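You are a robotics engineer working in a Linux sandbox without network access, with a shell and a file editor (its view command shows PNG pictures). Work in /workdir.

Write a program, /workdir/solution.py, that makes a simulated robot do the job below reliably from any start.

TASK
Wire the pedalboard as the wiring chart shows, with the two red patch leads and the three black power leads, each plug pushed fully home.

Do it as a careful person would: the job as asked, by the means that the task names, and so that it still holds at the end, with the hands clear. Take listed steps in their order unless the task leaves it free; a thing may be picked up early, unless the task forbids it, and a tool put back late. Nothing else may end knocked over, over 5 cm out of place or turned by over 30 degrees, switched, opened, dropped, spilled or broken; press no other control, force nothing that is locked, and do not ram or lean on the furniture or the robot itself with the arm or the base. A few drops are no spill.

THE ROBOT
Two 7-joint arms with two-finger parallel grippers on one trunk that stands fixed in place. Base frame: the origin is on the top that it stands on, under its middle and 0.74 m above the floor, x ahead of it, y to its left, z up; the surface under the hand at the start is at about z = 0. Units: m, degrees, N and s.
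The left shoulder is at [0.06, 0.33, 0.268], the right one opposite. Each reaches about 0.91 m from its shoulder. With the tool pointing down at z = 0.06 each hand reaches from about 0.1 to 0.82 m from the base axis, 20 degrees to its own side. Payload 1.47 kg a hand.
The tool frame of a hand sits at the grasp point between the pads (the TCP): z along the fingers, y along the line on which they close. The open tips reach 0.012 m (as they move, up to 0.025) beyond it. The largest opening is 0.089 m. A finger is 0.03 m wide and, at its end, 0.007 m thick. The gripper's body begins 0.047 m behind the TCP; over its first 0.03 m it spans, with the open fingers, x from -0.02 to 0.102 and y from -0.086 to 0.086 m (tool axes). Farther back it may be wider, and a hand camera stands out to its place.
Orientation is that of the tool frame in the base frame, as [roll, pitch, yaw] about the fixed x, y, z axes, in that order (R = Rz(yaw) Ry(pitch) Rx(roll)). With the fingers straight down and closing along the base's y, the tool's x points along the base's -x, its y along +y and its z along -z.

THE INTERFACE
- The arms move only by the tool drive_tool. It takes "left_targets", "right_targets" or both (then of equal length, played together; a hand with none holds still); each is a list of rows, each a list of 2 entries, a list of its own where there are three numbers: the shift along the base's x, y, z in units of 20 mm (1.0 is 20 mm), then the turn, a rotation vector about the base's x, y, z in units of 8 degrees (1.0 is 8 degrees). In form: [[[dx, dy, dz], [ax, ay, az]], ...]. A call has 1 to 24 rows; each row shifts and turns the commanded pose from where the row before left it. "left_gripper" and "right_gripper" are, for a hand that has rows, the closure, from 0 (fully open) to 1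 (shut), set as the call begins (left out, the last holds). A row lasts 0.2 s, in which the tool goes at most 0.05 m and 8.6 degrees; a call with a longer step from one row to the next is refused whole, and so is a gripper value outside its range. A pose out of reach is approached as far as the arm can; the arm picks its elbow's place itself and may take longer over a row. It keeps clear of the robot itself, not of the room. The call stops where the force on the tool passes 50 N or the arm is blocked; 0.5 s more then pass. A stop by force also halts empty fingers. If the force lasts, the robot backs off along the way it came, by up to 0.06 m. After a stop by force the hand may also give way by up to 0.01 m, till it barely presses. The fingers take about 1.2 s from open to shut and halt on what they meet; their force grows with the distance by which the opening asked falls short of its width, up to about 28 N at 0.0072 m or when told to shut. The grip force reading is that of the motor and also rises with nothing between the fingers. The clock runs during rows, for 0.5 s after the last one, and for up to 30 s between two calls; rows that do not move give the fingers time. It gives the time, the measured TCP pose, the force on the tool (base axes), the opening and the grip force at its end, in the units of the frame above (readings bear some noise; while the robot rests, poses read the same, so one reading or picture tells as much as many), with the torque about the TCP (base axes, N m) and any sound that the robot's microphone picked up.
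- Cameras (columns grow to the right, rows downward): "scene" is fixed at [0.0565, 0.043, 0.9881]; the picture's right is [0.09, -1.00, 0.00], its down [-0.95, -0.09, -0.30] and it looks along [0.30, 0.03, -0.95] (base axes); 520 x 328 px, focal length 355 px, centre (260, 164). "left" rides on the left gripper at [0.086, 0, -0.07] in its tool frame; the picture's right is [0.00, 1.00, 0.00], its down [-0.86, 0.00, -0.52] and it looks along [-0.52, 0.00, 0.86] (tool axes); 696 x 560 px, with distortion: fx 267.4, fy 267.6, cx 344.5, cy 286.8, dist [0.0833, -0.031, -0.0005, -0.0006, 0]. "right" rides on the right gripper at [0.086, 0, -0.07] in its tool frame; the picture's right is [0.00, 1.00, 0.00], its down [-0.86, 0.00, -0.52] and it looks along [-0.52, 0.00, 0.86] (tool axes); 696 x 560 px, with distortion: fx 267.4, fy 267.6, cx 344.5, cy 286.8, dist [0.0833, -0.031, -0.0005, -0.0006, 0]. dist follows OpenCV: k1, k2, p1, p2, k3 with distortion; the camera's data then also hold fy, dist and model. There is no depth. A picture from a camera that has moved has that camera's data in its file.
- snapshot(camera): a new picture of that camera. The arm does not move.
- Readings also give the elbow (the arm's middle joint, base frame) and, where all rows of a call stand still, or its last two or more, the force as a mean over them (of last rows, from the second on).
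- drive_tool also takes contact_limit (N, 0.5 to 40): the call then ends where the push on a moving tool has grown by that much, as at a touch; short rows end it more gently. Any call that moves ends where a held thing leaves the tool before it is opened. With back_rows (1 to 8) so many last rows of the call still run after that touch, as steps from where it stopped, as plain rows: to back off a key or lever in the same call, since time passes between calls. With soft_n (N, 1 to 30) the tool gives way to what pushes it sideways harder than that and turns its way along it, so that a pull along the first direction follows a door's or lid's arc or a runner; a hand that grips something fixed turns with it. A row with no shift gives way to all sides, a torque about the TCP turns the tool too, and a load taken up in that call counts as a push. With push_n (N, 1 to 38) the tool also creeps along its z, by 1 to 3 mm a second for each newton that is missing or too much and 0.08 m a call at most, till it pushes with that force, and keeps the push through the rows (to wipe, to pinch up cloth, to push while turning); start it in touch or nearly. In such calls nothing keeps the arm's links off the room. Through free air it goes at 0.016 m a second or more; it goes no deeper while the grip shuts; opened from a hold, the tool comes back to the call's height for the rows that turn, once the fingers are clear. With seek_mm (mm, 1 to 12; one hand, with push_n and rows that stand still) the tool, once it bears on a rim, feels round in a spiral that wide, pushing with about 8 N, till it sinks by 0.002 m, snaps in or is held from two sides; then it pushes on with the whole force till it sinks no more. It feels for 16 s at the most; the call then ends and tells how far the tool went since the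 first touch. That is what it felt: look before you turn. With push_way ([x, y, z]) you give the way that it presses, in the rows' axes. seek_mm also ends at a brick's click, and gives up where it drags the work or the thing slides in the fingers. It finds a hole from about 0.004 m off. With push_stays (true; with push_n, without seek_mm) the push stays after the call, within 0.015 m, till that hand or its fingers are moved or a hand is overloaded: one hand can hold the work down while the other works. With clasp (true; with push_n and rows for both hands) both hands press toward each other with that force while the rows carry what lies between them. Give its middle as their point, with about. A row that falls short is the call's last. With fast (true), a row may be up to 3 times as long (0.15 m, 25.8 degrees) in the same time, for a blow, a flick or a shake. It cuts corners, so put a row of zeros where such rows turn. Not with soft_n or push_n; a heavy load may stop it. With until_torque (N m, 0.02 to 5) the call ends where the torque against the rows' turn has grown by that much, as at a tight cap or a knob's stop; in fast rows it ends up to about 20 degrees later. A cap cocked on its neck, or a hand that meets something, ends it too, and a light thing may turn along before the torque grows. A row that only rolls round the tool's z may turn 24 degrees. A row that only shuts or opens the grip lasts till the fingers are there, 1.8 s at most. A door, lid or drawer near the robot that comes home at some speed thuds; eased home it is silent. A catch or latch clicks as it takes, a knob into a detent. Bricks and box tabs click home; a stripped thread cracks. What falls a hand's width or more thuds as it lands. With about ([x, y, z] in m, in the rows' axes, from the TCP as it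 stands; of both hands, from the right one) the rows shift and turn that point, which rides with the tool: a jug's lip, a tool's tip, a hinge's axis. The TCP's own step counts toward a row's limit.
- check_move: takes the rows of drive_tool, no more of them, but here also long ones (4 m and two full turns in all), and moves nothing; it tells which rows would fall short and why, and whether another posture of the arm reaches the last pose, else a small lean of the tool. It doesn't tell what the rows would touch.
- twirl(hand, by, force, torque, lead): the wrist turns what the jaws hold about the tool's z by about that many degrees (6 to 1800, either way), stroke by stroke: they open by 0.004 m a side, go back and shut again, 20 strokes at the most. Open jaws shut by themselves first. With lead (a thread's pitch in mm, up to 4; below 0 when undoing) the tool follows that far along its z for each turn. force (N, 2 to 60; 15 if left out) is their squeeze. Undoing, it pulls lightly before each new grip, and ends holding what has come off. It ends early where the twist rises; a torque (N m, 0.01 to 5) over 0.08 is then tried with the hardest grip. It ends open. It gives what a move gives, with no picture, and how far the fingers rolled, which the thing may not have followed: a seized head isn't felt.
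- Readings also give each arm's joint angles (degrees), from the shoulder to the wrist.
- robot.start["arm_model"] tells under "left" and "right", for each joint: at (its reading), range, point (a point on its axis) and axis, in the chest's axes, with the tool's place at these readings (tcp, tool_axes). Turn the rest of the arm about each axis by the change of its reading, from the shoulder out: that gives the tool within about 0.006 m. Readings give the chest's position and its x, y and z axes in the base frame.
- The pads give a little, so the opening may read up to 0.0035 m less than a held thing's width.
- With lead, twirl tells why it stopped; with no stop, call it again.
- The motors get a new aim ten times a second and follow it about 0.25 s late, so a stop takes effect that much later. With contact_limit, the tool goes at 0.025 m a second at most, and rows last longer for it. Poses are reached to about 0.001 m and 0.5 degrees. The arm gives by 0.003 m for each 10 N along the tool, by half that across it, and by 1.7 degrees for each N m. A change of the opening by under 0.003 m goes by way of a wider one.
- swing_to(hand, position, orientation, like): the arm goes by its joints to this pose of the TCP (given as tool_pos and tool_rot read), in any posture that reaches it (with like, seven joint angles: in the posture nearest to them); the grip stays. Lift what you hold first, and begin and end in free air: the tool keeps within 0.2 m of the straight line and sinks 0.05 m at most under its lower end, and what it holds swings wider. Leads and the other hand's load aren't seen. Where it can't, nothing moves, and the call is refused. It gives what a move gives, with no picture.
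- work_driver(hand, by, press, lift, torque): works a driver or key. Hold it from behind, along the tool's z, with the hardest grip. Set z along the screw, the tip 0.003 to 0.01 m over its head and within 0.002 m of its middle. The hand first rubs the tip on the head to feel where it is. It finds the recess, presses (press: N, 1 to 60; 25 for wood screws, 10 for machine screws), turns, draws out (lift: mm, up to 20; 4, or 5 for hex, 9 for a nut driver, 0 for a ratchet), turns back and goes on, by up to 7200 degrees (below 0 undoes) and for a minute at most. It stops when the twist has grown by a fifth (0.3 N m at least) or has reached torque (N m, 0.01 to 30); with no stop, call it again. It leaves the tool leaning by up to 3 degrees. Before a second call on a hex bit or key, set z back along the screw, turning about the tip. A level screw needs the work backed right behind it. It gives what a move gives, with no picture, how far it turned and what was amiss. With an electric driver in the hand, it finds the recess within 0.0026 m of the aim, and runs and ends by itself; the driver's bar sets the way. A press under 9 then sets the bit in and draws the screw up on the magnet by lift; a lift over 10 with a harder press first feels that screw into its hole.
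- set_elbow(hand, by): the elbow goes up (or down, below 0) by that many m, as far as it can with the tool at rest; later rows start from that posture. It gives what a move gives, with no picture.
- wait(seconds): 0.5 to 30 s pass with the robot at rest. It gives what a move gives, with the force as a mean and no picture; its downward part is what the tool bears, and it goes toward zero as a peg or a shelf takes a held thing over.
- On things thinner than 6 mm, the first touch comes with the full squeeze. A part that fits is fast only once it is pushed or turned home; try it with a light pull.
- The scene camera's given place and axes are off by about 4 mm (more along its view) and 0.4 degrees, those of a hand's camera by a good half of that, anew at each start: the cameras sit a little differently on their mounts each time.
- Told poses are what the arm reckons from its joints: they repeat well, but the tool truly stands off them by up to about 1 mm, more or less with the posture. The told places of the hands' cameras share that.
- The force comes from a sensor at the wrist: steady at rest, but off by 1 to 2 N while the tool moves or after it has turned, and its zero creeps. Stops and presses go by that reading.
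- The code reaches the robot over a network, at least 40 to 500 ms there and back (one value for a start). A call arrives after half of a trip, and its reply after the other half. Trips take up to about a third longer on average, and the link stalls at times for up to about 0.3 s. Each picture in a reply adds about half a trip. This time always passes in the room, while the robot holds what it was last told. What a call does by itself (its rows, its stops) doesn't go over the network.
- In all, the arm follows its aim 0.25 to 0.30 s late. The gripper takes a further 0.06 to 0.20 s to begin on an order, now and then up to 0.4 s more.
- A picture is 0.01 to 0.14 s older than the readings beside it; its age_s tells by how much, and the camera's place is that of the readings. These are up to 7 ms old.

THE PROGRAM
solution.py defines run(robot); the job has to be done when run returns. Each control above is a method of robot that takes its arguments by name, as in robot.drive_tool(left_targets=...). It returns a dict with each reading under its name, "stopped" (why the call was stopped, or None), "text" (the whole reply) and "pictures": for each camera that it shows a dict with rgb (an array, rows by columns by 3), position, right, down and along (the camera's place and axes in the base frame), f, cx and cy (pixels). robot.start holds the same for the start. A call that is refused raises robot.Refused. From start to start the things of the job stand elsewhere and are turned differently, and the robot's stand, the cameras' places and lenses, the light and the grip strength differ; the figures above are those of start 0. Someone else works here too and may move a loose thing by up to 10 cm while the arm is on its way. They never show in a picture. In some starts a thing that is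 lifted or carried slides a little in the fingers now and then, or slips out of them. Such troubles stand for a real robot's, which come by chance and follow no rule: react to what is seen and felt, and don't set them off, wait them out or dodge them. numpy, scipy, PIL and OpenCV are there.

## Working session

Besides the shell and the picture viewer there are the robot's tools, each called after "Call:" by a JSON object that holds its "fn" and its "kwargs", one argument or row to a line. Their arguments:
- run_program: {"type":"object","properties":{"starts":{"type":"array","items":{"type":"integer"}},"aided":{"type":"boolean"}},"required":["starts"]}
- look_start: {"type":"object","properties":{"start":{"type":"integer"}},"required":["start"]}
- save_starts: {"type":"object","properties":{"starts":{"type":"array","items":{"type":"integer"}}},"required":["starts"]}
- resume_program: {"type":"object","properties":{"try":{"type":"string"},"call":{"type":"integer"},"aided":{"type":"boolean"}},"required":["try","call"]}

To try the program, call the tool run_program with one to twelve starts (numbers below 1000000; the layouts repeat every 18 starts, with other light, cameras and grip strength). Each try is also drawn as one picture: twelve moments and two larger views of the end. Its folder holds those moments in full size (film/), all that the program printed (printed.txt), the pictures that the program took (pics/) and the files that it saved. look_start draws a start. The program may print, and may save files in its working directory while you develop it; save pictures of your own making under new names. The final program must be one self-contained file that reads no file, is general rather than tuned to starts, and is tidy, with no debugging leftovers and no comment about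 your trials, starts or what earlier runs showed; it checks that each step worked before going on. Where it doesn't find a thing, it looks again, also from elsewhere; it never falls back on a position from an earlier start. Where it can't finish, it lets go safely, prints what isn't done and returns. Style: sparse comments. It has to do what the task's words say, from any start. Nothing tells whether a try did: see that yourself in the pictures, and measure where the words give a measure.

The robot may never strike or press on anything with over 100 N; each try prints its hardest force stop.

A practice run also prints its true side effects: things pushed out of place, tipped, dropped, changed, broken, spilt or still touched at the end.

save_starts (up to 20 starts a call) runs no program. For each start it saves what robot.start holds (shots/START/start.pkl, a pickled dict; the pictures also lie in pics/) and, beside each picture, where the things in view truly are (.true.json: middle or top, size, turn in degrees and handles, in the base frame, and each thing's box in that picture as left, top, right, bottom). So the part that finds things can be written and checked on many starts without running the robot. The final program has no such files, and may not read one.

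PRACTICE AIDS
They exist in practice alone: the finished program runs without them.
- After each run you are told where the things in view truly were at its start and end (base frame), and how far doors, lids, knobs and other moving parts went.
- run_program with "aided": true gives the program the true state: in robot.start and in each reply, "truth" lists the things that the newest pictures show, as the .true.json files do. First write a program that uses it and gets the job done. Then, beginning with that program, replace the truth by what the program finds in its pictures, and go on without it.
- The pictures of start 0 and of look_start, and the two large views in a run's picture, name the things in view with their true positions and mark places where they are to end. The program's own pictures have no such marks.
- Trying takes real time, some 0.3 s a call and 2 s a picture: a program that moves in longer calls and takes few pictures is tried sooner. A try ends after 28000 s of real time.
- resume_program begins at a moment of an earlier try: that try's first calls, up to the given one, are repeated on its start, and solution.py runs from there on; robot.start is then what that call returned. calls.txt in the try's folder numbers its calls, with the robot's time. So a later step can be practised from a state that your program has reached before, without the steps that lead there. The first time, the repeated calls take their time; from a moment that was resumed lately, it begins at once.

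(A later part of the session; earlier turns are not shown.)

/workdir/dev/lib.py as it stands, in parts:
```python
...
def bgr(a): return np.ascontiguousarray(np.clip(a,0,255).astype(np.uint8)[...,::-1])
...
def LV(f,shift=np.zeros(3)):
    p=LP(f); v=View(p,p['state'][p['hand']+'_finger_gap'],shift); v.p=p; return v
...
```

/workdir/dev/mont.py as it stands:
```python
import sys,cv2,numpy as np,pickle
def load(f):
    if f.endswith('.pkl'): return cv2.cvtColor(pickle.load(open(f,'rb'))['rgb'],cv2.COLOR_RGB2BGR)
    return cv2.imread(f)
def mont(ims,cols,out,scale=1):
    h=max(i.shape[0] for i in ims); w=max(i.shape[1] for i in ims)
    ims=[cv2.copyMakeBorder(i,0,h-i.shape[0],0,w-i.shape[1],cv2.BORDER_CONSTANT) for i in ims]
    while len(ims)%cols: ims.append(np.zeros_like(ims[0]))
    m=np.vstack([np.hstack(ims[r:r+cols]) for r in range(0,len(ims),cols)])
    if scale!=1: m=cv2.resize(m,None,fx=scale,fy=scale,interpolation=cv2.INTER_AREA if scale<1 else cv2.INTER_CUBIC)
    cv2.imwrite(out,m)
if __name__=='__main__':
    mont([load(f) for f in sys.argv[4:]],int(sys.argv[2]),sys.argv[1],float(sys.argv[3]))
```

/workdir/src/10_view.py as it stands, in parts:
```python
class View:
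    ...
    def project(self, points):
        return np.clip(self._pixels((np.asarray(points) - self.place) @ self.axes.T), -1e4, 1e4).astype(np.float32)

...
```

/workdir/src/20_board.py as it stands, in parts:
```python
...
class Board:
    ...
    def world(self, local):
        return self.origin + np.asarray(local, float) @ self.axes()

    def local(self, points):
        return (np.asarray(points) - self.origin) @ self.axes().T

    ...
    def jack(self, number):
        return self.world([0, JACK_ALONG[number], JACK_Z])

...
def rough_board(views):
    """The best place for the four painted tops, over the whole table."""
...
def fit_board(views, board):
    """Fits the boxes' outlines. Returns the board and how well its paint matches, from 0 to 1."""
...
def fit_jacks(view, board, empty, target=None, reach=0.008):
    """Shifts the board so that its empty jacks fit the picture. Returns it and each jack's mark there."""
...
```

```bash
cd /workdir && ls -la . src dev runs | head -100 && cat src/00_head.py src/10_view.py
```

```text
.:
total 56
drwxr-xr-x  9 agent agent  4096 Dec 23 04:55 .
drwxr-xr-x 22 root  root   4096 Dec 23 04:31 ..
drwxr-xr-x  2 agent agent  4096 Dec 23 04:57 dev
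drwxr-xr-x  2 agent agent  4096 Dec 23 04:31 pics
drwxr-xr-x 17 agent agent  4096 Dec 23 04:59 runs
drwxr-xr-x 20 agent agent  4096 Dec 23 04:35 shots
-rw-r--r--  1 agent agent 17535 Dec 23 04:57 solution.py
drwxr-xr-x  2 agent agent  4096 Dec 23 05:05 src
drwxr-xr-x  3 agent agent  4096 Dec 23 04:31 start0
drwxr-xr-x  2 agent agent  4096 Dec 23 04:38 v

dev:
total 32
drwxr-xr-x 2 agent agent 4096 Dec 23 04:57 .
drwxr-xr-x 9 agent agent 4096 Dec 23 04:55 ..
-rw-r--r-- 1 agent agent 1950 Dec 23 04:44 base.py
-rw-r--r-- 1 agent agent  878 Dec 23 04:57 exp.py
-rw-r--r-- 1 agent agent 1450 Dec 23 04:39 geo.py
-rw-r--r-- 1 agent agent 1368 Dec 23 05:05 lib.py
-rw-r--r-- 1 agent agent  755 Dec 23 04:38 mont.py
-rw-r--r-- 1 agent agent 1775 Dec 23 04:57 wrap.py

runs:
total 68
drwxr-xr-x 17 agent agent 4096 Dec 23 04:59 .
drwxr-xr-x  9 agent agent 4096 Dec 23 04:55 ..
drwxr-xr-x  4 agent agent 4096 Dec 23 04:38 002_start0
drwxr-xr-x  4 agent agent 4096 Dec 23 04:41 003_start0
drwxr-xr-x  4 agent agent 4096 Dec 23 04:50 004_start0
drwxr-xr-x  4 agent agent 4096 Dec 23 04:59 005_start19
drwxr-xr-x  4 agent agent 4096 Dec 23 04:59 005_start20
drwxr-xr-x  4 agent agent 4096 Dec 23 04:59 005_start21
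drwxr-xr-x  4 agent agent 4096 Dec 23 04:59 005_start23
drwxr-xr-x  4 agent agent 4096 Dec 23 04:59 005_start24
drwxr-xr-x  4 agent agent 4096 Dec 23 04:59 005_start25
drwxr-xr-x  4 agent agent 4096 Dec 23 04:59 005_start27
drwxr-xr-x  4 agent agent 4096 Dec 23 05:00 005_start29
drwxr-xr-x  4 agent agent 4096 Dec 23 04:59 005_start30
drwxr-xr-x  4 agent agent 4096 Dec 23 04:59 005_start32
drwxr-xr-x  4 agent agent 4096 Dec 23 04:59 005_start33
drwxr-xr-x  4 agent agent 4096 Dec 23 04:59 005_start34

src:
total 48
drwxr-xr-x 2 agent agent 4096 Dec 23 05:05 .
drwxr-xr-x 9 agent agent 4096 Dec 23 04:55 ..
-rw-r--r-- 1 agent agent 2404 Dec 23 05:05 00_head.py
-rw-r--r-- 1 agent agent 5623 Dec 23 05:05 10_view.py
-rw-r--r-- 1 agent agent 6719 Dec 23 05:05 20_board.py
-rw-r--r-- 1 agent agent 3439 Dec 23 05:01 30_chart.py
-rw-r--r-- 1 agent agent 6150 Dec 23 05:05 40_leads.py
-rw-r--r-- 1 agent agent 4573 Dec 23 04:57 50_arms.py
"""Wires the pedalboard as its chart shows: reads the chart, traces the leads, plugs them in."""
import itertools
from dataclasses import dataclass, field
from functools import cached_property

import cv2
import numpy as np
from scipy import ndimage
from scipy.optimize import minimize
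from scipy.spatial.transform import Rotation

UP = np.array([0.0, 0.0, 1.0])
HANDS = ("left", "right")

BOXES = ("TUNER", "ECHO", "SUPPLY", "FUZZ")
BOX_PITCH, BOX_WIDTH, BOX_DEPTH = 0.114, 0.098, 0.110
BOX_FOOT, BOX_TOP, KNOB_TOP = 0.020, 0.064, 0.078
JACK_PITCH, JACK_Z = 0.033, 0.034
JACK_ALONG = np.array([(1.5 - b) * BOX_PITCH + (1 - j) * JACK_PITCH for b in range(4) for j in range(3)])
JACK_NAMES = [f"{box} {port}" for box in BOXES
              for port in (("9 V", "12 V", "18 V") if box == "SUPPLY" else ("IN", "DC", "OUT"))]
PLATE_FRONT, PLATE_BACK, PLATE_HALF = -0.009, 0.119, 0.240

CAMERA_AT = np.array([0.086, 0.0, -0.07])
CAMERA_AXES = np.array([[0.0, 1.0, 0.0], [-0.856, 0.0, -0.517], [-0.517, 0.0, 0.856]])
TIP_SEEN = 0.0
SHIFTS = np.array([(x, y, 0) for x in np.linspace(-0.005, 0.005, 51) for y in np.linspace(-0.005, 0.005, 51)])
# Takes a colour, relative to the table's, apart into wood, red and grey.
UNMIX = np.linalg.inv([[1, 1, 1], [1, 0.3, 0.33], [1, 1.17, 1.54]]).astype(np.float32)


@dataclass(frozen=True)
class Kind:
    name: str
    layer: int
    radius: float
    body: float
    pin: float
    cable: float
    cable_radius: float
    relief: float = 0.010


PATCH = Kind("red", 0, 0.007, 0.030, 0.028, 0.42, 0.0023)
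POWER = Kind("black", 1, 0.0055, 0.028, 0.010, 0.33, 0.0018)
KINDS = (PATCH, POWER)


def heading(yaw):
    return np.array([np.cos(yaw), np.sin(yaw), 0.0])


def beside(yaw):
    return np.array([-np.sin(yaw), np.cos(yaw), 0.0])


def wrap(angle):
    return (angle + np.pi) % (2 * np.pi) - np.pi


def ramp(x, zero, one):
    return np.clip((x - zero) / (one - zero), 0, 1).astype(np.float32)


def sample(image, uv, outside=0.0):
    """Bilinear lookup at pixel places of any shape (..., 2)."""
    flat = np.asarray(uv, np.float32).reshape(-1, 2)
    padded = np.zeros((-(-len(flat) // 1024) * 1024, 2), np.float32)
    padded[:len(flat)] = flat
    values = cv2.remap(image, padded.reshape(-1, 1024, 2), None, cv2.INTER_LINEAR, borderValue=(outside,) * 4)
    return values.reshape(len(padded), -1)[:len(flat)].reshape(np.shape(uv)[:-1] + image.shape[2:])


class View:
    """A hand camera's picture, its colours taken relative to the table's."""

    def __init__(self, picture, gap, shift=np.zeros(3)):
        self.rgb = np.asarray(picture["rgb"], np.float32)
        self.axes = np.array([picture["right"], picture["down"], picture["along"]], float)
        self.place = np.array(picture["position"], float) + shift @ self.axes
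        self.focal = np.array([picture["f"], picture.get("fy", picture["f"])], float)
        self.centre = np.array([picture["cx"], picture["cy"]], float)
        self.dist = np.array(picture.get("dist", np.zeros(5)), float)
        self.free = self._clear_of_hand(gap)
        red, green, blue = np.moveaxis(self.rgb + 1, -1, 0)
        wood = (self.free > 0) & (red > 45) & (abs(green / red - 0.78) < 0.13) & (abs(blue / red - 0.54) < 0.14)
        self.wood = np.median(self.rgb[wood], axis=0) if wood.sum() > 500 else np.array([165.0, 128.0, 87.0])
        self.tone = ((self.rgb + 1) / self.wood).astype(np.float32)

    def _clear_of_hand(self, gap):
        free = np.ones(self.rgb.shape[:2], np.float32)
        free[482:] = 0
        half = gap / 2
        tip = finger_reach(gap)
        for side in (-1, 1):
            outline = [(x, side * (half + y), z) for x in (-0.019, 0.019)
                       for y, z in ((-0.003, tip + 0.003), (0.011, tip + 0.003), (-0.003, tip - 0.04), (0.02, tip - 0.035))]
            link = [(x, side * (half + y), tip + z) for x in (-0.021, 0.021)
                    for y, z in ((0.0, -0.03), (0.018, -0.028), (0.04, -0.06), (0.0, -0.06), (0.045, -0.075))]
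            for part in (outline, link):
                uv = self._pixels((np.array(part) - CAMERA_AT) @ CAMERA_AXES.T)
                cv2.fillConvexPoly(free, cv2.convexHull(np.clip(uv, -2000, 2000).astype(np.int32)), 0)
        return free

    def _pixels(self, local):
        depth = np.maximum(local[..., 2], 1e-4)
        x, y = local[..., 0] / depth, local[..., 1] / depth
        r2 = np.minimum(x * x + y * y, 3.2)
        k1, k2, p1, p2, k3 = self.dist
        gain = 1 + r2 * (k1 + r2 * (k2 + r2 * k3))
        return np.stack([x * gain + 2 * p1 * x * y + p2 * (r2 + 2 * x * x),
                         y * gain + p1 * (r2 + 2 * y * y) + 2 * p2 * x * y], -1) * self.focal + self.centre

    def project(self, points):
        return np.clip(self._pixels((np.asarray(points) - self.place) @ self.axes.T), -1e4, 1e4).astype(np.float32)

    def at(self, image, points, outside=0.0):
        return sample(image, self.project(points), outside)

    def sees(self, points):
        return self.at(self.free, points) > 0.99

    def paints(self):
        """How much each pixel looks like each box's paint."""
        red, green, blue = np.moveaxis(self.tone, -1, 0)
        white = ramp(blue / red, 1.15, 1.4) * ramp(blue / red, 2.6, 2.0) * ramp(green, 0.7, 1.0)
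        blues = ramp(blue / red, 2.3, 4.0) * ramp(blue, 0.4, 0.7)
        black = ramp(green, 0.6, 0.35) * ramp(blue / red, 0.9, 1.25) * ramp(blue / red, 3.2, 2.2)
        orange = ramp(blue / red, 0.7, 0.25) * ramp(green / red, 0.40, 0.50) * ramp(green / red, 0.88, 0.76)
        return [paint * self.free for paint in (white, blues, black, orange)]

    @cached_property
    def layers(self):
        """Per pixel: how red, how black, and how unlike the bare table it is."""
        wood, red, _ = np.moveaxis(self.tone @ UNMIX, -1, 0)
        bright = np.maximum(self.tone[..., 1], 0.05)
        bare = ((abs(wood / bright - 1) < 0.4) & (abs(red / bright) < 0.12) & (bright > 0.35)) * self.free
        small = cv2.resize(np.dstack([bright * bare, bare]).astype(np.float32), None, fx=0.25, fy=0.25, interpolation=cv2.INTER_AREA)
        spread = sum(cv2.GaussianBlur(small, (0, 0), sigma) * weight for sigma, weight in ((4, 1), (14, 0.05)))
        light = cv2.resize((spread[..., 0] + 1e-5) / (spread[..., 1] + 1e-5), bright.shape[::-1])
        redness = ramp(red / light, 0.10, 0.55) * ramp(red / np.maximum(self.tone[..., 0], 0.1), 0.15, 0.5)
        foreign = ramp(cv2.GaussianBlur(wood, (0, 0), 0.7) / light, 0.62, 0.2)
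        dark = ramp(self.tone[..., 0] / light, 0.72, 0.36)
        sheen = ramp(foreign, 0.6, 1.0) * ramp(self.tone[..., 0] / light, 1.0, 0.7)
        black = np.maximum(dark, sheen) * (1 - ramp(redness, 0.15, 0.6))
        return np.dstack([redness, black, np.maximum(np.maximum(redness, black), foreign)])

    def finger_fit(self, gap):
        """How well the fingers' outline fits the picture, for each shift of the camera in SHIFTS."""
        tip, half = finger_reach(gap) + TIP_SEEN, gap / 2
        probes = []
        for side in (-1, 1):
            edges = [((0.015, side * (half + y), tip), (0, -1)) for y in np.linspace(0.003, 0.006, 8)]
            edges += [((0.015, side * (half + 0.007), tip - z), (side, 0)) for z in np.linspace(0.002, 0.016, 6)]
            edges += [((x, side * half, tip), (-side, 0)) for x in np.linspace(-0.012, 0.01, 6)]
            for point, out in edges:
                local = (np.array(point) - CAMERA_AT) @ CAMERA_AXES.T
                uv = self._pixels(local - SHIFTS)
                probes.append([uv + np.multiply(out, 1.2), uv - np.multiply(out, 1.2)])
        shade = cv2.GaussianBlur(self.tone[..., 0], (0, 0), 0.6)
        outer, inner = np.moveaxis(sample(shade, np.array(probes)), 1, 0)
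        return np.clip(outer - inner, -0.2, 0.8).mean(axis=0)


def finger_reach(gap):
    """How far the fingertips stand beyond the TCP at this opening."""
    return np.interp(gap, [0.0, 0.015, 0.027, 0.036, 0.045, 0.062, 0.089], [0.0246, 0.0255, 0.0254, 0.0247, 0.024, 0.021, 0.0128])
```

```bash
cd /workdir && cat src/20_board.py src/30_chart.py
```

```text
@dataclass
class Board:
    """origin lies under the middle of the row of jacks; yaw is the way in which plugs go in."""
    origin: np.ndarray
    yaw: float

    def world(self, local):
        return self.origin + np.asarray(local, float) @ self.axes()

    def local(self, points):
        return (np.asarray(points) - self.origin) @ self.axes().T

    def axes(self):
        return np.array([heading(self.yaw), beside(self.yaw), UP])

    def jack(self, number):
        return self.world([0, JACK_ALONG[number], JACK_Z])

    def moved(self, ahead, along, turn):
        return Board(self.world([ahead, along, 0]), self.yaw + turn)

    def apart(self, other):
        return max(np.linalg.norm(self.jack(j) - other.jack(j)) for j in (0, 11))


def box_middle(box):
    return (1.5 - box) * BOX_PITCH


def rough_board(views):
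    """The best place for the four painted tops, over the whole table."""
    step = 0.004
    axis = np.arange(-0.5, 0.5, step)
    plane = np.stack([*np.meshgrid(axis + 0.45, axis, indexing="ij"), np.full((len(axis),) * 2, BOX_TOP)], -1)
    paints = [view.paints() for view in views]
    seen = sum(view.sees(plane).astype(np.float32) for view in views)
    maps = [sum(view.at(paint[box], plane) for view, paint in zip(views, paints)) / np.maximum(seen, 1) for box in range(4)]
    middle = (len(axis) - 1) / 2
    best = (-np.inf, None)
    for yaw in np.radians(np.arange(-80, 81, 2.5)):
        turn = cv2.getRotationMatrix2D((middle, middle), -np.degrees(yaw), 1)
        score = 0
        for box, weight in enumerate((0.7, 1.2, 0.7, 1.2)):
            turned = cv2.warpAffine(maps[box].astype(np.float32), turn, (len(axis),) * 2)
            inside = cv2.blur(turned, (25, 27))
            around = cv2.blur(turned, (35, 27)) * 35 / 10 - inside * 25 / 10
            around += np.roll(cv2.blur(turned, (25, 7)), -17, axis=0)
            score = score + weight * np.roll(inside - 0.4 * around, -round(box_middle(box) / step), axis=1)
        row, column = np.unravel_index(np.argmax(score), score.shape)
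        if score[row, column] > best[0]:
            centre = np.array([0.45 - step / 2, -step / 2, 0])
            centre = centre + ((row - middle) * heading(yaw) + (column - middle) * beside(yaw)) * step
            best = (score[row, column], Board(centre - heading(yaw) * BOX_DEPTH / 2, yaw))
    return best[1]


def box_edges(box):
    """Points on a box's edges and the ways out of it there, in the board's axes."""
    spread = np.linspace(0.08, 0.92, 14)[:, None]
    left, right = box_middle(box) + BOX_WIDTH / 2, box_middle(box) - BOX_WIDTH / 2
    edges = [((BOX_DEPTH, left, BOX_TOP), (BOX_DEPTH, right, BOX_TOP), (1, 0, 0)),
             ((0, left, BOX_TOP), (0, right, BOX_TOP), (-1, 0, 0)),
             ((0, left, BOX_FOOT), (0, right, BOX_FOOT), (-0.7, 0, -0.7))]
    for side, way in ((left, 1), (right, -1)):
        edges.append(((0, side, BOX_TOP), (BOX_DEPTH, side, BOX_TOP), (0, way, 0)))
    points = np.concatenate([np.array(a) * (1 - spread) + np.array(b) * spread for a, b, _ in edges])
    return points, np.repeat([way for _, _, way in edges], len(spread), axis=0)


def fit_board(views, board):
    """Fits the boxes' outlines. Returns the board and how well its paint matches, from 0 to 1."""
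    paints = [view.paints() for view in views]
    edges = [box_edges(box) for box in range(4)]

    def misfit(change, start, reach):
        trial = start.moved(change[0], change[1], change[2] / 0.2)
        total = 0.0
        for box, (points, out) in enumerate(edges):
            offsets = np.array([0.3, 0.65, 1.0])[:, None, None] * reach * out
            probes = trial.world(np.stack([points - offsets, points + offsets]))
            for view, paint in zip(views, paints):
                uv = view.project(probes)
                inner, outer = sample(paint[box], uv)
                total += ((inner - outer) * (sample(view.free, uv).min(axis=(0, 1)) > 0.99)).sum()
        return -total

    for reach in (0.012, 0.004):
        simplex = np.vstack([np.zeros(3), np.eye(3) * reach * 0.7])
        found = minimize(misfit, np.zeros(3), args=(board, reach), method="Nelder-Mead",
                         options=dict(initial_simplex=simplex, xatol=2e-4, fatol=1.0, maxfev=120)).x
        board = board.moved(found[0], found[1], found[2] / 0.2)
    spots = np.array([(x, y, BOX_TOP) for x in np.linspace(0.01, 0.1, 8) for y in np.linspace(-0.04, 0.04, 8)])
    matches = []
    for box in range(4):
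        points = board.world(spots + [0, box_middle(box), 0])
        seen = sum(view.sees(points).sum() for view in views)
        if seen > 15:
            matches.append(sum(view.at(paint[box], points).sum() for view, paint in zip(views, paints)) / seen)
    return board, float(np.mean(matches)) if len(matches) > 1 else 0.0


def jack_marks(view, board, ahead, along):
    """How much each of the twelve places looks like an empty jack, for the board shifted by each (ahead, along)."""
    angles = np.linspace(0, 2 * np.pi, 12, endpoint=False)
    circle = np.stack([0 * angles, np.cos(angles), np.sin(angles)], -1)
    shade = np.log(view.rgb.max(axis=-1) + 12)
    shifts = np.stack([ahead, along, 0 * ahead], -1)[..., None, :]
    marks = []
    for jack in range(12):
        rim = 0.0034 if jack % 3 == 1 and jack // 3 != 2 else 0.0039
        centre = shifts + [0, JACK_ALONG[jack], JACK_Z]
        hole, ring, face = (view.at(shade, board.world(centre + circle * r)) for r in (0.0016, rim, rim + 0.0022))
        if jack // 3 == 2:
            rise = 2.5 * (ring - np.maximum(hole, face - 0.1))
        else:
            rise = (ring + face) / 2 - hole - 0.5 * np.ptp(hole, axis=-1, keepdims=True)
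        mark = np.sort(rise, axis=-1)[..., :8].mean(axis=-1)
        marks.append(np.clip(mark, 0, 0.6) / 0.6 * view.sees(board.world(centre[..., 0, :])))
    return np.array(marks)


def fit_jacks(view, board, empty, target=None, reach=0.008):
    """Shifts the board so that its empty jacks fit the picture. Returns it and each jack's mark there."""
    for step in (0.0008, 0.0002):
        span = np.arange(-reach, reach + step / 2, step)
        ahead, along = np.meshgrid(span, span, indexing="ij")
        marks = jack_marks(view, board, ahead, along)
        aim = JACK_ALONG[target] if target is not None else 0.0
        weights = np.isin(range(12), empty) / (1 + ((JACK_ALONG - aim) / (0.06 if target is not None else 1)) ** 2)
        total = ndimage.gaussian_filter(np.tensordot(weights, marks, 1), 0.0005 / step, mode="nearest")
        best = np.unravel_index(np.argmax(total), total.shape)
        board, reach = board.moved(ahead[best], along[best], 0), 0.002
    return board, marks[:, best[0], best[1]]


CHART_SIZE = (840, 560)


def flatten_chart(view):
    """The chart's sheet seen square on, or None."""
    matrix = np.array([[view.focal[0], 0, view.centre[0]], [0, view.focal[1], view.centre[1]], [0, 0, 1]])
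    rgb = cv2.undistort(view.rgb, matrix, view.dist) + 1
    smooth = cv2.GaussianBlur(rgb, (0, 0), 1.0)
    paper = np.percentile(smooth[:380, :, 2], 92)
    colour = np.median(smooth[:380][smooth[:380, :, 2] >= paper], axis=0)
    bright = (smooth[..., 2] > 0.55 * colour[2]) & (smooth[..., 2] / smooth[..., 0] > 0.85 * colour[2] / colour[0])
    bright[440:] = False
    bright = cv2.morphologyEx(bright.astype(np.uint8), cv2.MORPH_OPEN, np.ones((2, 2), np.uint8))
    outlines, _ = cv2.findContours(bright, cv2.RETR_EXTERNAL, cv2.CHAIN_APPROX_NONE)
    if not outlines:
        return None
    outline = max(outlines, key=cv2.contourArea)[:, 0].astype(np.float32)
    if cv2.contourArea(outline) < 20000:
        return None
    corners = np.array([outline[np.argmax(outline @ way)] for way in ((1, 1), (-1, 1), (-1, -1), (1, -1))])
    sides = []
    for a, b in zip(corners, np.roll(corners, -1, axis=0)):
        way = (b - a) / np.linalg.norm(b - a)
        share = (outline - a) @ way / np.linalg.norm(b - a)
        near = (abs((outline - a) @ [-way[1], way[0]]) < 10) & (abs(share - 0.5) < 0.44)
        if near.sum() < 30:
            return None
        dx, dy, x, y = cv2.fitLine(outline[near], cv2.DIST_L1, 0, 0.01, 0.01).ravel()
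        sides.append(np.cross([x, y, 1], [x + dx, y + dy, 1]))
    meets = np.array([np.cross(sides[k - 1], sides[k]) for k in range(4)])
    width, height = CHART_SIZE
    warp = cv2.getPerspectiveTransform((meets[:, :2] / meets[:, 2:]).astype(np.float32),
                                       np.float32([(0, 0), (width, 0), (width, height), (0, height)]))
    return cv2.warpPerspective(rgb, warp, CHART_SIZE, flags=cv2.INTER_CUBIC)


def read_chart(view):
    """The chart's links as (kind, jack, jack), or None if it can't be read in this view."""
    sheet = flatten_chart(view)
    if sheet is None:
        return None
    paper = cv2.blur(cv2.dilate(cv2.GaussianBlur(sheet, (0, 0), 2), np.ones((31, 31))), (31, 31))
    shade = sheet / np.maximum(paper, 1)
    ink = shade[..., 1] < 0.62
    top, bottom = 272, 500
    drops = []
    for jack in range(12):
        column = round(119 + 202.3 * (jack // 3) + 60.5 * (jack % 3 - 1))
        strip = ink[top:bottom, column - 7:column + 8].any(axis=1)
        length = int(np.argmin(np.r_[strip, False]))
        if length > 12:
            patch = np.s_[top:top + length, column - 7:column + 8]
            red, green, _ = np.median(shade[patch][ink[patch]], axis=0)
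            drops.append((jack, column, top + length - 4, PATCH if red > 1.5 * green else POWER))
    links = []
    for (a, left, level, kind), (b, right, other_level, other_kind) in itertools.combinations(drops, 2):
        if kind is other_kind and abs(level - other_level) < 9:
            if ink[level - 8:level + 8, left:right].any(axis=0).mean() > 0.6:
                links.append((kind, a, b))
    used = [jack for _, *jacks in links for jack in jacks]
    fitting = all((kind is POWER) == (jack % 3 == 1 or jack // 3 == 2) for kind, *jacks in links for jack in jacks)
    complete = sorted(kind.name for kind, _, _ in links) == ["black"] * 3 + ["red"] * 2
    return links if complete and fitting and len(set(used)) == len(drops) == 10 else None
```

```bash
cd /workdir && cat src/40_leads.py src/50_arms.py; cat dev/lib.py dev/wrap.py dev/exp.py
```

```text
@dataclass
class Plug:
    """front is the middle of the body's front face; the pin points along yaw."""
    kind: Kind
    front: np.ndarray
    yaw: float
    score: float = 0.0

    def at(self, ahead):
        return self.front + heading(self.yaw) * ahead

    @property
    def middle(self):
        return self.at(-self.kind.body / 2)

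    @property
    def tail(self):
        return self.at(-self.kind.body - self.kind.relief)


def plug_scores(view, kind, fronts, yaws):
    """How much the picture looks like a level plug at each of these places."""
    axis = np.stack([np.cos(yaws), np.sin(yaws), 0 * yaws], -1)
    sight = fronts - view.place
    across = np.cross(axis, sight)
    across /= np.linalg.norm(across, axis=-1, keepdims=True)
    slant = abs((sight * axis).sum(-1)) / np.linalg.norm(np.cross(axis, sight), axis=-1)
    r, length, pin = kind.radius, kind.body, kind.pin
    bulge = slant[:, None, None] * r

    def look(aheads, sides, outward=0):
        ahead = np.array(aheads)[None, :, None] + outward * bulge
        points = fronts[:, None, None] + ahead[..., None] * axis[:, None, None]
        points = points + np.array(sides)[None, None, :, None] * across[:, None, None]
        uv = view.project(points)
        values = sample(view.layers, uv)
        hidden = sample(view.free, uv) < 0.5
        values[hidden] = 0.4
        return values[..., kind.layer], values[..., 1 - kind.layer], values[..., 2]

    stations = np.linspace(-length + 0.0015, -0.0015, 8)
    own, other, _ = look(stations, [-r + 0.0014, 0, r - 0.0014])
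    filled = np.minimum(own + 0.6 * other, 1)
    body = 0.5 * filled.mean(axis=1).min(axis=1) + 0.25 * filled.min(axis=2).mean(axis=1) + 0.25 * own.mean(axis=(1, 2))
    flanks = look(stations, [-r - 0.0018, r + 0.0018])[0].mean(axis=1)
    shoulders = look([0.002, 0.004], [-r + 0.0004, r - 0.0004], 0.5)[0].mean(axis=1)
    neck = look([-length - 0.003, -length - 0.006, -length - 0.009], [-r - 0.0003, r + 0.0003], -0.5)[0].mean(axis=1)
    own, other, _ = look(-length - np.array([0.002, 0.005, 0.008, 0.012, 0.016, 0.02, 0.024]), [-0.0015, 0, 0.0015])
    tail = np.minimum(own + 0.6 * other, 1).max(axis=2).mean(axis=1)
    own, _, anything = look(np.linspace(0.003, pin - 0.003, 4), [0])
    metal = (anything - own * (kind is PATCH)).mean(axis=(1, 2))
    beyond = look(np.array([0.014, 0.018, 0.022]), [-r * 0.7, 0, r * 0.7])[0].max(axis=2).mean(axis=1)
    clutter = sum(weight * (0.7 * pair.min(axis=1) + 0.3 * pair.max(axis=1))
                  for weight, pair in ((0.6, flanks), (0.35, shoulders), (0.25, neck)))
    return body * (0.45 + 0.4 * tail + 0.15 * metal) - clutter - 0.3 * beyond


def refine_plug(view, plug):
    """Climbs to the best fit nearby."""
    steps = np.array(list(itertools.product((0, -1, 1), repeat=3)), float)
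    middle, yaw, half = plug.middle, plug.yaw, plug.kind.body / 2
    for size in (0.002, 0.002, 0.001, 0.001, 0.0005, 0.0005, 0.00025):
        yaws = yaw + steps[:, 2] * size * 35
        middles = middle + size * (steps[:, :1] * heading(yaw) + 0.6 * steps[:, 1:2] * beside(yaw))
        scores = plug_scores(view, plug.kind, middles + half * np.stack([np.cos(yaws), np.sin(yaws), 0 * yaws], -1), yaws)
        best = np.argmax(scores)
        middle, yaw = middles[best], yaws[best]
    return Plug(plug.kind, middle + half * heading(yaw), wrap(yaw), float(scores[best]))


def behind_board(view, board, points):
    """True where the line of sight to a point passes through a box, or the point lies under the board."""
    local, eye = board.local(points), board.local(view.place)
    hidden = (abs(local[..., 1]) < PLATE_HALF - 0.003) & (local[..., 0] > PLATE_FRONT + 0.002) & (local[..., 0] < PLATE_BACK)
    for height in (BOX_FOOT, 0.042, BOX_TOP):
        share = (height - local[..., 2]) / (eye[2] - local[..., 2])
        x, y = (local[..., k] + share * (eye[k] - local[..., k]) for k in (0, 1))
        hidden |= (share > 0) & (abs(y) < 0.222) & (x > -0.001) & (x < BOX_DEPTH + 0.002)
    return hidden


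def find_plugs(view, board, kind, centre, half_size, floor=0.25):
    """The plugs that lie on the table in a rectangle, in the board's axes about a centre, the best first."""
    step = 0.0015
    grid = np.meshgrid(*(np.arange(-half, half, step) for half in half_size), indexing="ij")
    points = np.array([*centre[:2], kind.radius]) + np.stack([*grid, 0 * grid[0]], -1) @ board.axes()
    colour = view.at(view.layers, points)[..., kind.layer] * view.sees(points) * ~behind_board(view, board, points)
    thick = cv2.GaussianBlur(colour, (0, 0), 0.55 * kind.radius / step)
    wide = cv2.GaussianBlur(colour, (0, 0), 2.5 * kind.radius / step)
    thick[(thick < 0.6) | (wide > 0.72)] = 0
    seeds = []
    while len(seeds) < 150 and thick.max() > 0:
        row, column = np.unravel_index(np.argmax(thick), thick.shape)
        seeds.append(points[row, column])
        cv2.circle(thick, (int(column), int(row)), 3, 0, -1)
    if not seeds:
        return []
    turns = np.linspace(-np.pi, np.pi, 36, endpoint=False)
    yaws = np.tile(turns, len(seeds))
    fronts = np.repeat(seeds, len(turns), axis=0) + kind.body / 2 * np.stack([np.cos(yaws), np.sin(yaws), 0 * yaws], -1)
    scores = plug_scores(view, kind, fronts, yaws)
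    tried, found = [], []
    for k in np.argsort(-scores)[:300]:
        rough = Plug(kind, fronts[k], yaws[k])
        if scores[k] < floor - 0.3 or len(tried) >= 30:
            break
        if all(np.linalg.norm(rough.middle - p.middle) > 0.012 or abs(wrap(rough.yaw - p.yaw)) > 0.4 for p in tried):
            tried.append(rough)
            found.append(refine_plug(view, rough))
    plugs = []
    for plug in sorted(found, key=lambda p: -p.score):
        if plug.score > floor and not any(overlap(plug, other) for other in plugs):
            plugs.append(plug)
    return plugs


def overlap(a, b):
    """Whether two fits claim the same body."""
    spots = np.linspace(0.15, 0.85, 8)
    first, second = (np.array([p.at(-p.kind.body * s) for s in spots]) for p in (a, b))
    return (np.linalg.norm(first[:, None] - second, axis=-1).min(axis=1) < 0.0065).mean() > 0.3


@dataclass
class Pose:
    """A TCP pose. With no pitch or roll the fingers point down and the camera looks towards yaw."""
    place: np.ndarray
    yaw: float
    pitch: float = 0.0
    roll: float = 0.0

    def rotation(self):
        return Rotation.from_euler("ZYX", [self.yaw, -self.pitch, self.roll]) * Rotation.from_euler("y", np.pi)

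    def numbers(self):
        return np.r_[self.place, self.yaw, self.pitch, self.roll]

    def shifted(self, shift):
        return Pose(self.place + shift, self.yaw, self.pitch, self.roll)

    def point(self, in_tool):
        return self.place + self.rotation().apply(in_tool)

    @staticmethod
    def of(numbers):
        return Pose(np.array(numbers[:3]), *numbers[3:])

    @staticmethod
    def putting(in_tool, place, yaw, pitch=0.0, roll=0.0):
        """The pose that brings a point of the tool to a place."""
        pose = Pose(np.zeros(3), yaw, pitch, roll)
        return pose.shifted(place - pose.point(in_tool))


class Arms:
    """Moves the hands through waypoints and keeps track of what they were told."""
    FULL_GAP = 0.0888

    def __init__(self, robot):
        self.robot = robot
        self.reading = robot.start
        self.sounds = ""
        self.aim = {hand: self._measured(hand, 0.0) for hand in HANDS}
        self.camera_shift = {hand: np.zeros(3) for hand in HANDS}

    def _measured(self, hand, near):
        turned = Rotation.from_euler("xyz", self.reading[f"{hand}_tool_rot"], degrees=True)
        yaw, pitch, roll = (turned * Rotation.from_euler("y", -np.pi)).as_euler("ZYX")
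        return Pose(np.array(self.reading[f"{hand}_tool_pos"], float), near + wrap(yaw - near), -pitch, roll)

    def pose(self, hand):
        return self._measured(hand, self.aim[hand].yaw)

    def force(self, hand):
        return np.array(self.reading[f"{hand}_wrist_force"], float)

    def gap(self, hand):
        return self.reading[f"{hand}_finger_gap"]

    def _course(self, hand, waypoints, step):
        course = [self.aim[hand]]
        for goal in waypoints:
            start = course[-1]
            change = goal.numbers() - start.numbers()
            count = max(1, int(np.ceil(max(np.linalg.norm(change[:3]) / step, np.linalg.norm(change[3:]) / 0.13))))
            course += [Pose.of(start.numbers() + change * (k + 1) / count) for k in range(count)]
        return course

    @staticmethod
    def _rows(course):
        return [[((b.place - a.place) / 0.02).tolist(),
                 ((b.rotation() * a.rotation().inv()).as_rotvec(degrees=True) / 8).tolist()]
                for a, b in zip(course, course[1:])]

    def go(self, paths, gaps=None, step=0.04, rest=0, loaded=False, **options):
        """Plays waypoints for one or both hands. Returns False if the call was stopped."""
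        courses = {hand: self._course(hand, path, step) for hand, path in paths.items()}
        length = max(map(len, courses.values())) + rest
        courses = {hand: course + course[-1:] * (length - len(course)) for hand, course in courses.items()}
        grips = {f"{hand}_gripper": float(np.clip(1 - gap / self.FULL_GAP, 0, 1)) for hand, gap in (gaps or {}).items()}
        for first in range(0, length - 1, 24):
            parts = {hand: course[first:first + 25] for hand, course in courses.items()}
            rows = {f"{hand}_targets": self._rows(part) for hand, part in parts.items()}
            self.reading = self.robot.drive_tool(**rows, **grips, **options)
            self.sounds += " ".join(line for line in self.reading["text"].splitlines() if line.startswith("heard"))
            for hand, part in parts.items():
                self.aim[hand] = part[-1]
                measured = self.pose(hand)
                if self.reading["stopped"] or "soft_n" in options or "push_n" in options:
                    self.aim[hand] = measured
                elif not loaded:
                    error = measured.numbers() - part[-1].numbers()
                    self.aim[hand] = Pose.of(part[-1].numbers() + error * (0.3 if abs(error[:3]).max() < 0.002 else 1))
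            if self.reading["stopped"]:
                return False
        return True

    def move(self, hand, *waypoints, gap=None, **options):
        return self.go({hand: waypoints}, None if gap is None else {hand: gap}, **options)

    def grip(self, hand, gap):
        return self.move(hand, self.aim[hand], gap=gap, loaded=True)

    def look(self, hand):
        picture = self.robot.snapshot(camera=hand)["pictures"][hand]
        return View(picture, self.gap(hand), self.camera_shift[hand])


import glob,json,pickle,sys,time,os
import numpy as np, cv2
sys.path.insert(0,'/workdir/dev')
from mont import mont
for f in sorted(glob.glob('/workdir/src/*.py')): exec(compile(open(f).read(),f,'exec'),globals())
def L(f): return pickle.load(open(f,'rb'))
def bgr(a): return np.ascontiguousarray(np.clip(a,0,255).astype(np.uint8)[...,::-1])
def poly(im,uv,c,closed=False,w=1): cv2.polylines(im,[np.round(np.asarray(uv)*16).astype(np.int32).reshape(-1,1,2)],closed,c,w,cv2.LINE_AA,4)
def draw_board(im,v,B):
    for b in range(4):
        m=box_middle(b); poly(im,v.project(B.world([(0,m-.049,.064),(0,m+.049,.064),(.11,m+.049,.064),(.11,m-.049,.064)])),(0,255,0),True)
def LP(f):
    p=L(f)
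    if 'png' in p: p['rgb']=cv2.imdecode(p['png'],1)
    return p
def LV(f,shift=np.zeros(3)):
    p=LP(f); v=View(p,p['state'][p['hand']+'_finger_gap'],shift); v.p=p; return v
def draw_plug(im,v,p,c=(0,255,0)):
    s=beside(p.yaw)*p.kind.radius
    poly(im,v.project(np.array([p.front+s,p.at(-p.kind.body)+s,p.at(-p.kind.body)-s,p.front-s,p.at(p.kind.pin)])),c,True)
    u=v.project(p.middle); cv2.putText(im,'%.2f'%p.score,(int(u[0])-12,int(u[1])-9),0,0.35,c)
def true_plugs(T,kind):
    nm='patch plug' if kind is PATCH else 'power plug'
    return [np.array(t['centre']) for t in T if t['name']==nm]
def centre_of(p): return p.at((p.kind.pin-p.kind.body-p.kind.relief)/2)


# ---- development logging ----
import pickle as _pk, time as _tm
class _Log:
    def __init__(s,robot):
        s._r=robot; s.start=robot.start; s.Refused=robot.Refused; s.n=0; s.last=robot.start; s.tag=''; s.truth=robot.start.get('truth')
    def snapshot(s,camera):
        r=s._r.snapshot(camera=camera); s.n+=1
        p=dict(r['pictures'][camera]); p['png']=cv2.imencode('.png',p.pop('rgb'))[1]
        p['state']={k:v for k,v in s.last.items() if k not in('pictures','text','arm_model','truth')}
        p['truth']=s.truth=r.get('truth'); p['hand']=camera
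        import sys; f=sys._getframe(2); p['where']=f.f_code.co_name
        _pk.dump(p,open('p%03d_%s.pkl'%(s.n,p['where']),'wb'))
        print('   [%d] snapshot %s %s'%(s.n,camera,p['where']))
        return r
    def check_move(s,**k):
        r=s._r.check_move(**k); s.n+=1; print('   [%d] check'%s.n,repr(r.get('text'))[:400]); return r
    def __getattr__(s,name):
        def call(**k):
            r=getattr(s._r,name)(**k); s.n+=1; s.last=r
            hs=[h for h in('left','right') if h+'_targets' in k or k.get('hand')==h]
            ex=[l for l in r['text'].split('\n') if not l.startswith(('left_','right_','chest','time','left joints','right joints'))]
            import sys; f=sys._getframe(1)
            while f.f_code.co_name in('go','move','grip'): f=f.f_back
            print('   [%d] %.0fs %s'%(s.n,r['time_s'],f.f_code.co_name),*['%s %s %s F%s g%.1f'%(h[0],r[h+'_tool_pos'],r[h+'_tool_rot'],r[h+'_wrist_force'],r[h+'_finger_gap']*1000) for h in hs],' | '.join(ex)[:300])
            return r
        return call
_run=run
def run(robot):
    t=_tm.time(); c=_tm.process_time()
    try: _run(_Log(robot))
    finally: print('real',round(_tm.time()-t),'cpu',round(_tm.process_time()-c))
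def run(robot):
    A=Arms(robot); D=np.radians
    park={'left':Pose(np.array([.25,.38,.36]),0.),'right':Pose(np.array([.25,-.38,.36]),0.)}
    up=lambda h:A.aim[h].shifted(UP*max(0,0.35-A.aim[h].place[2]))
    A.go({'left':[up('left'),park['left']],'right':[up('right'),Pose.putting(CAMERA_AT,np.array([.30,0,.46]),0.,D(-8))]},{'left':0.02,'right':0.02})
    v=A.look('right')
    B,q=fit_board([v],rough_board([v])); print(B,q)
    A.move('right',Pose.putting(CAMERA_AT,B.world([-0.03,0,0.335]),B.yaw,D(48))); A.look('right')
    A.move('right',Pose.putting(CAMERA_AT,B.world([-0.055,0,0.34]),B.yaw,D(-25))); v=A.look('right')
    B,q=fit_board([v],B); print(B,q)
    A.move('right',Pose.putting(CAMERA_AT,B.world([-0.17,0,0.20]),B.yaw,D(15))); A.look('right')
    A.move('right',Pose(B.world([-0.03,JACK_ALONG[7],0.10]),B.yaw),gap=0.011); A.look('right')
    A.look('left')
```

```bash
cd /workdir && cat > /tmp/a.py <<'E'
exec(open('/workdir/dev/lib.py').read())
for s in (19,21,23,30):
    v=LV(glob.glob(f'runs/005_start{s}/p006*')[0])
    print(s,v.focal,v.centre,v.dist,v.place)
    for t in v.p['truth']:
        if any(k in t['name'].lower() for k in('jack','pedal','board','supply','socket','tuner','fuzz','echo')): print('  ',t)
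    if s==21: break
E
python /tmp/a.py | cut -c1-260
```

```text
19 [267.4 267.6] [344.5 286.8] [ 0.0833 -0.031  -0.0005 -0.0006  0.    ] [0.3765 0.0242 0.3414]
   {'name': 'pedalboard', 'centre': [0.488, 0.039, 0.04], 'size': [0.48, 0.128, 0.078], 'yaw': -85.0, 'tilt': 0, 'foot_top_z': [0.0, 0.081]}
21 [267.4 267.6] [344.5 286.8] [ 0.0833 -0.031  -0.0005 -0.0006  0.    ] [0.3797 0.0199 0.3414]
   {'name': 'pedalboard', 'centre': [0.495, 0.025, 0.039], 'size': [0.48, 0.128, 0.078], 'yaw': -87.0, 'tilt': 0, 'foot_top_z': [0.0, 0.078]}
```

```bash
cd /workdir && cat > /tmp/a.py <<'E'
exec(open('/workdir/dev/lib.py').read())
ims=[]
for s in (19,20,21,23,24,25,27,29,30,32,33,34):
    v=LV(glob.glob(f'runs/005_start{s}/p006*')[0])
    B,q=fit_board([v],rough_board([v]))
    t=[t for t in v.p['truth'] if t['name']=='pedalboard'][0]
    c=B.world([0.055,0,0])
    f=LV(glob.glob(f'runs/005_start{s}/p008*')[0])
    B2,m=fit_jacks(f,B,range(12))
    print(s,v.focal,v.centre,t['size'],'err',np.round((c-t['centre'])[:2]*1000,1),round(np.degrees(B.yaw)-t['yaw']-90,1),np.round(B.local(B2.origin)*1000,1),np.round(m,1))
    im=bgr(f.rgb)
    im=cv2.resize(im,None,fx=2,fy=2,interpolation=cv2.INTER_CUBIC)
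    for j in range(12):
        u=f.project(B2.jack(j)+np.array([0,0,-0.008]))*2+0.5
        cv2.circle(im,(int(u[0]),int(u[1])),2,(0,255,0),-1)
    u=f.project(B2.jack(5))*2
    if s in(19,21,23,30,32): ims.append(im[int(u[1])-110:int(u[1])+50])
cv2.imwrite('v/a.png',np.vstack(ims))
E
python /tmp/a.py | cut -c1-260
```

```text
19 [267.4 267.6] [344.5 286.8] [0.48, 0.128, 0.078] err [-1.8 -2.6] 0.7 [2.6 0.2 0. ] [1.  0.7 0.9 0.5 0.5 0.5 0.4 0.4 0.2 0.  0.  0. ]
20 [267.4 267.6] [344.5 286.8] [0.48, 0.128, 0.078] err [-5.5  0.8] 0.4 [ 1.2 -0.2  0. ] [1.  1.  1.  0.7 0.5 0.5 1.  1.  0.9 1.  0.9 1. ]
21 [267.4 267.6] [344.5 286.8] [0.48, 0.128, 0.078] err [-5.   2.7] 0.9 [-0.8 -0.6  0. ] [0.7 0.5 0.8 0.6 0.6 0.6 1.  0.8 0.5 0.  0.  0. ]
23 [267.4 267.6] [344.5 286.8] [0.48, 0.128, 0.078] err [-4.6  1.1] 0.6 [1.8 5.8 0. ] [0.9 0.9 1.  0.  0.  0.  0.  0.  0.  0.  0.  0. ]
24 [267.4 267.6] [344.5 286.8] [0.48, 0.128, 0.078] err [ 1.8 -0.1] 1.7 [-1.2  2.   0. ] [0.  0.1 0.8 0.5 0.7 0.9 0.  0.  0.  0.  0.  0. ]
25 [267.4 267.6] [344.5 286.8] [0.48, 0.128, 0.078] err [-1.4 -1.5] 0.0 [0.  0.6 0. ] [0.7 0.8 1.  0.2 0.3 0.4 0.8 0.8 0.9 0.9 0.5 0.6]
27 [267.4 267.6] [344.5 286.8] [0.48, 0.128, 0.078] err [-3.  -1.5] -0.2 [-1.   0.2  0. ] [0.6 0.4 0.6 0.2 0.7 0.7 1.  0.8 0.9 0.9 0.7 0.9]
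29 [267.4 267.6] [344.5 286.8] [0.48, 0.128, 0.078] err [-4.1 -0.7] 0.5 [ 1.  -0.6  0. ] [1.  0.2 1.  1.  1.  0.8 1.  1.  1.  1.  0.6 0.9]
30 [267.4 267.6] [344.5 286.8] [0.48, 0.128, 0.078] err [-3.5 -1.4] -0.4 [1.4 2.8 0. ] [0.9 0.9 1.  0.5 0.1 0.  0.  0.  0.  0.  0.  0. ]
32 [267.4 267.6] [344.5 286.8] [0.48, 0.128, 0.078] err [-0.3  0.9] -0.1 [1.4 3.4 0. ] [1. 1. 1. 0. 0. 0. 0. 0. 0. 0. 0. 0.]
33 [267.4 267.6] [344.5 286.8] [0.48, 0.128, 0.078] err [-2.5  0.4] 0.5 [ 0.8 -1.4  0. ] [0.  0.  0.  0.1 0.2 0.4 1.  1.  1.  0.5 0.  0. ]
34 [267.4 267.6] [344.5 286.8] [0.48, 0.128, 0.078] err [-3.1 -0.5] 0.0 [0. 0. 0.] [0.9 0.9 0.7 0.3 0.2 0.3 0.7 0.8 0.8 1.  0.6 0.6]
```

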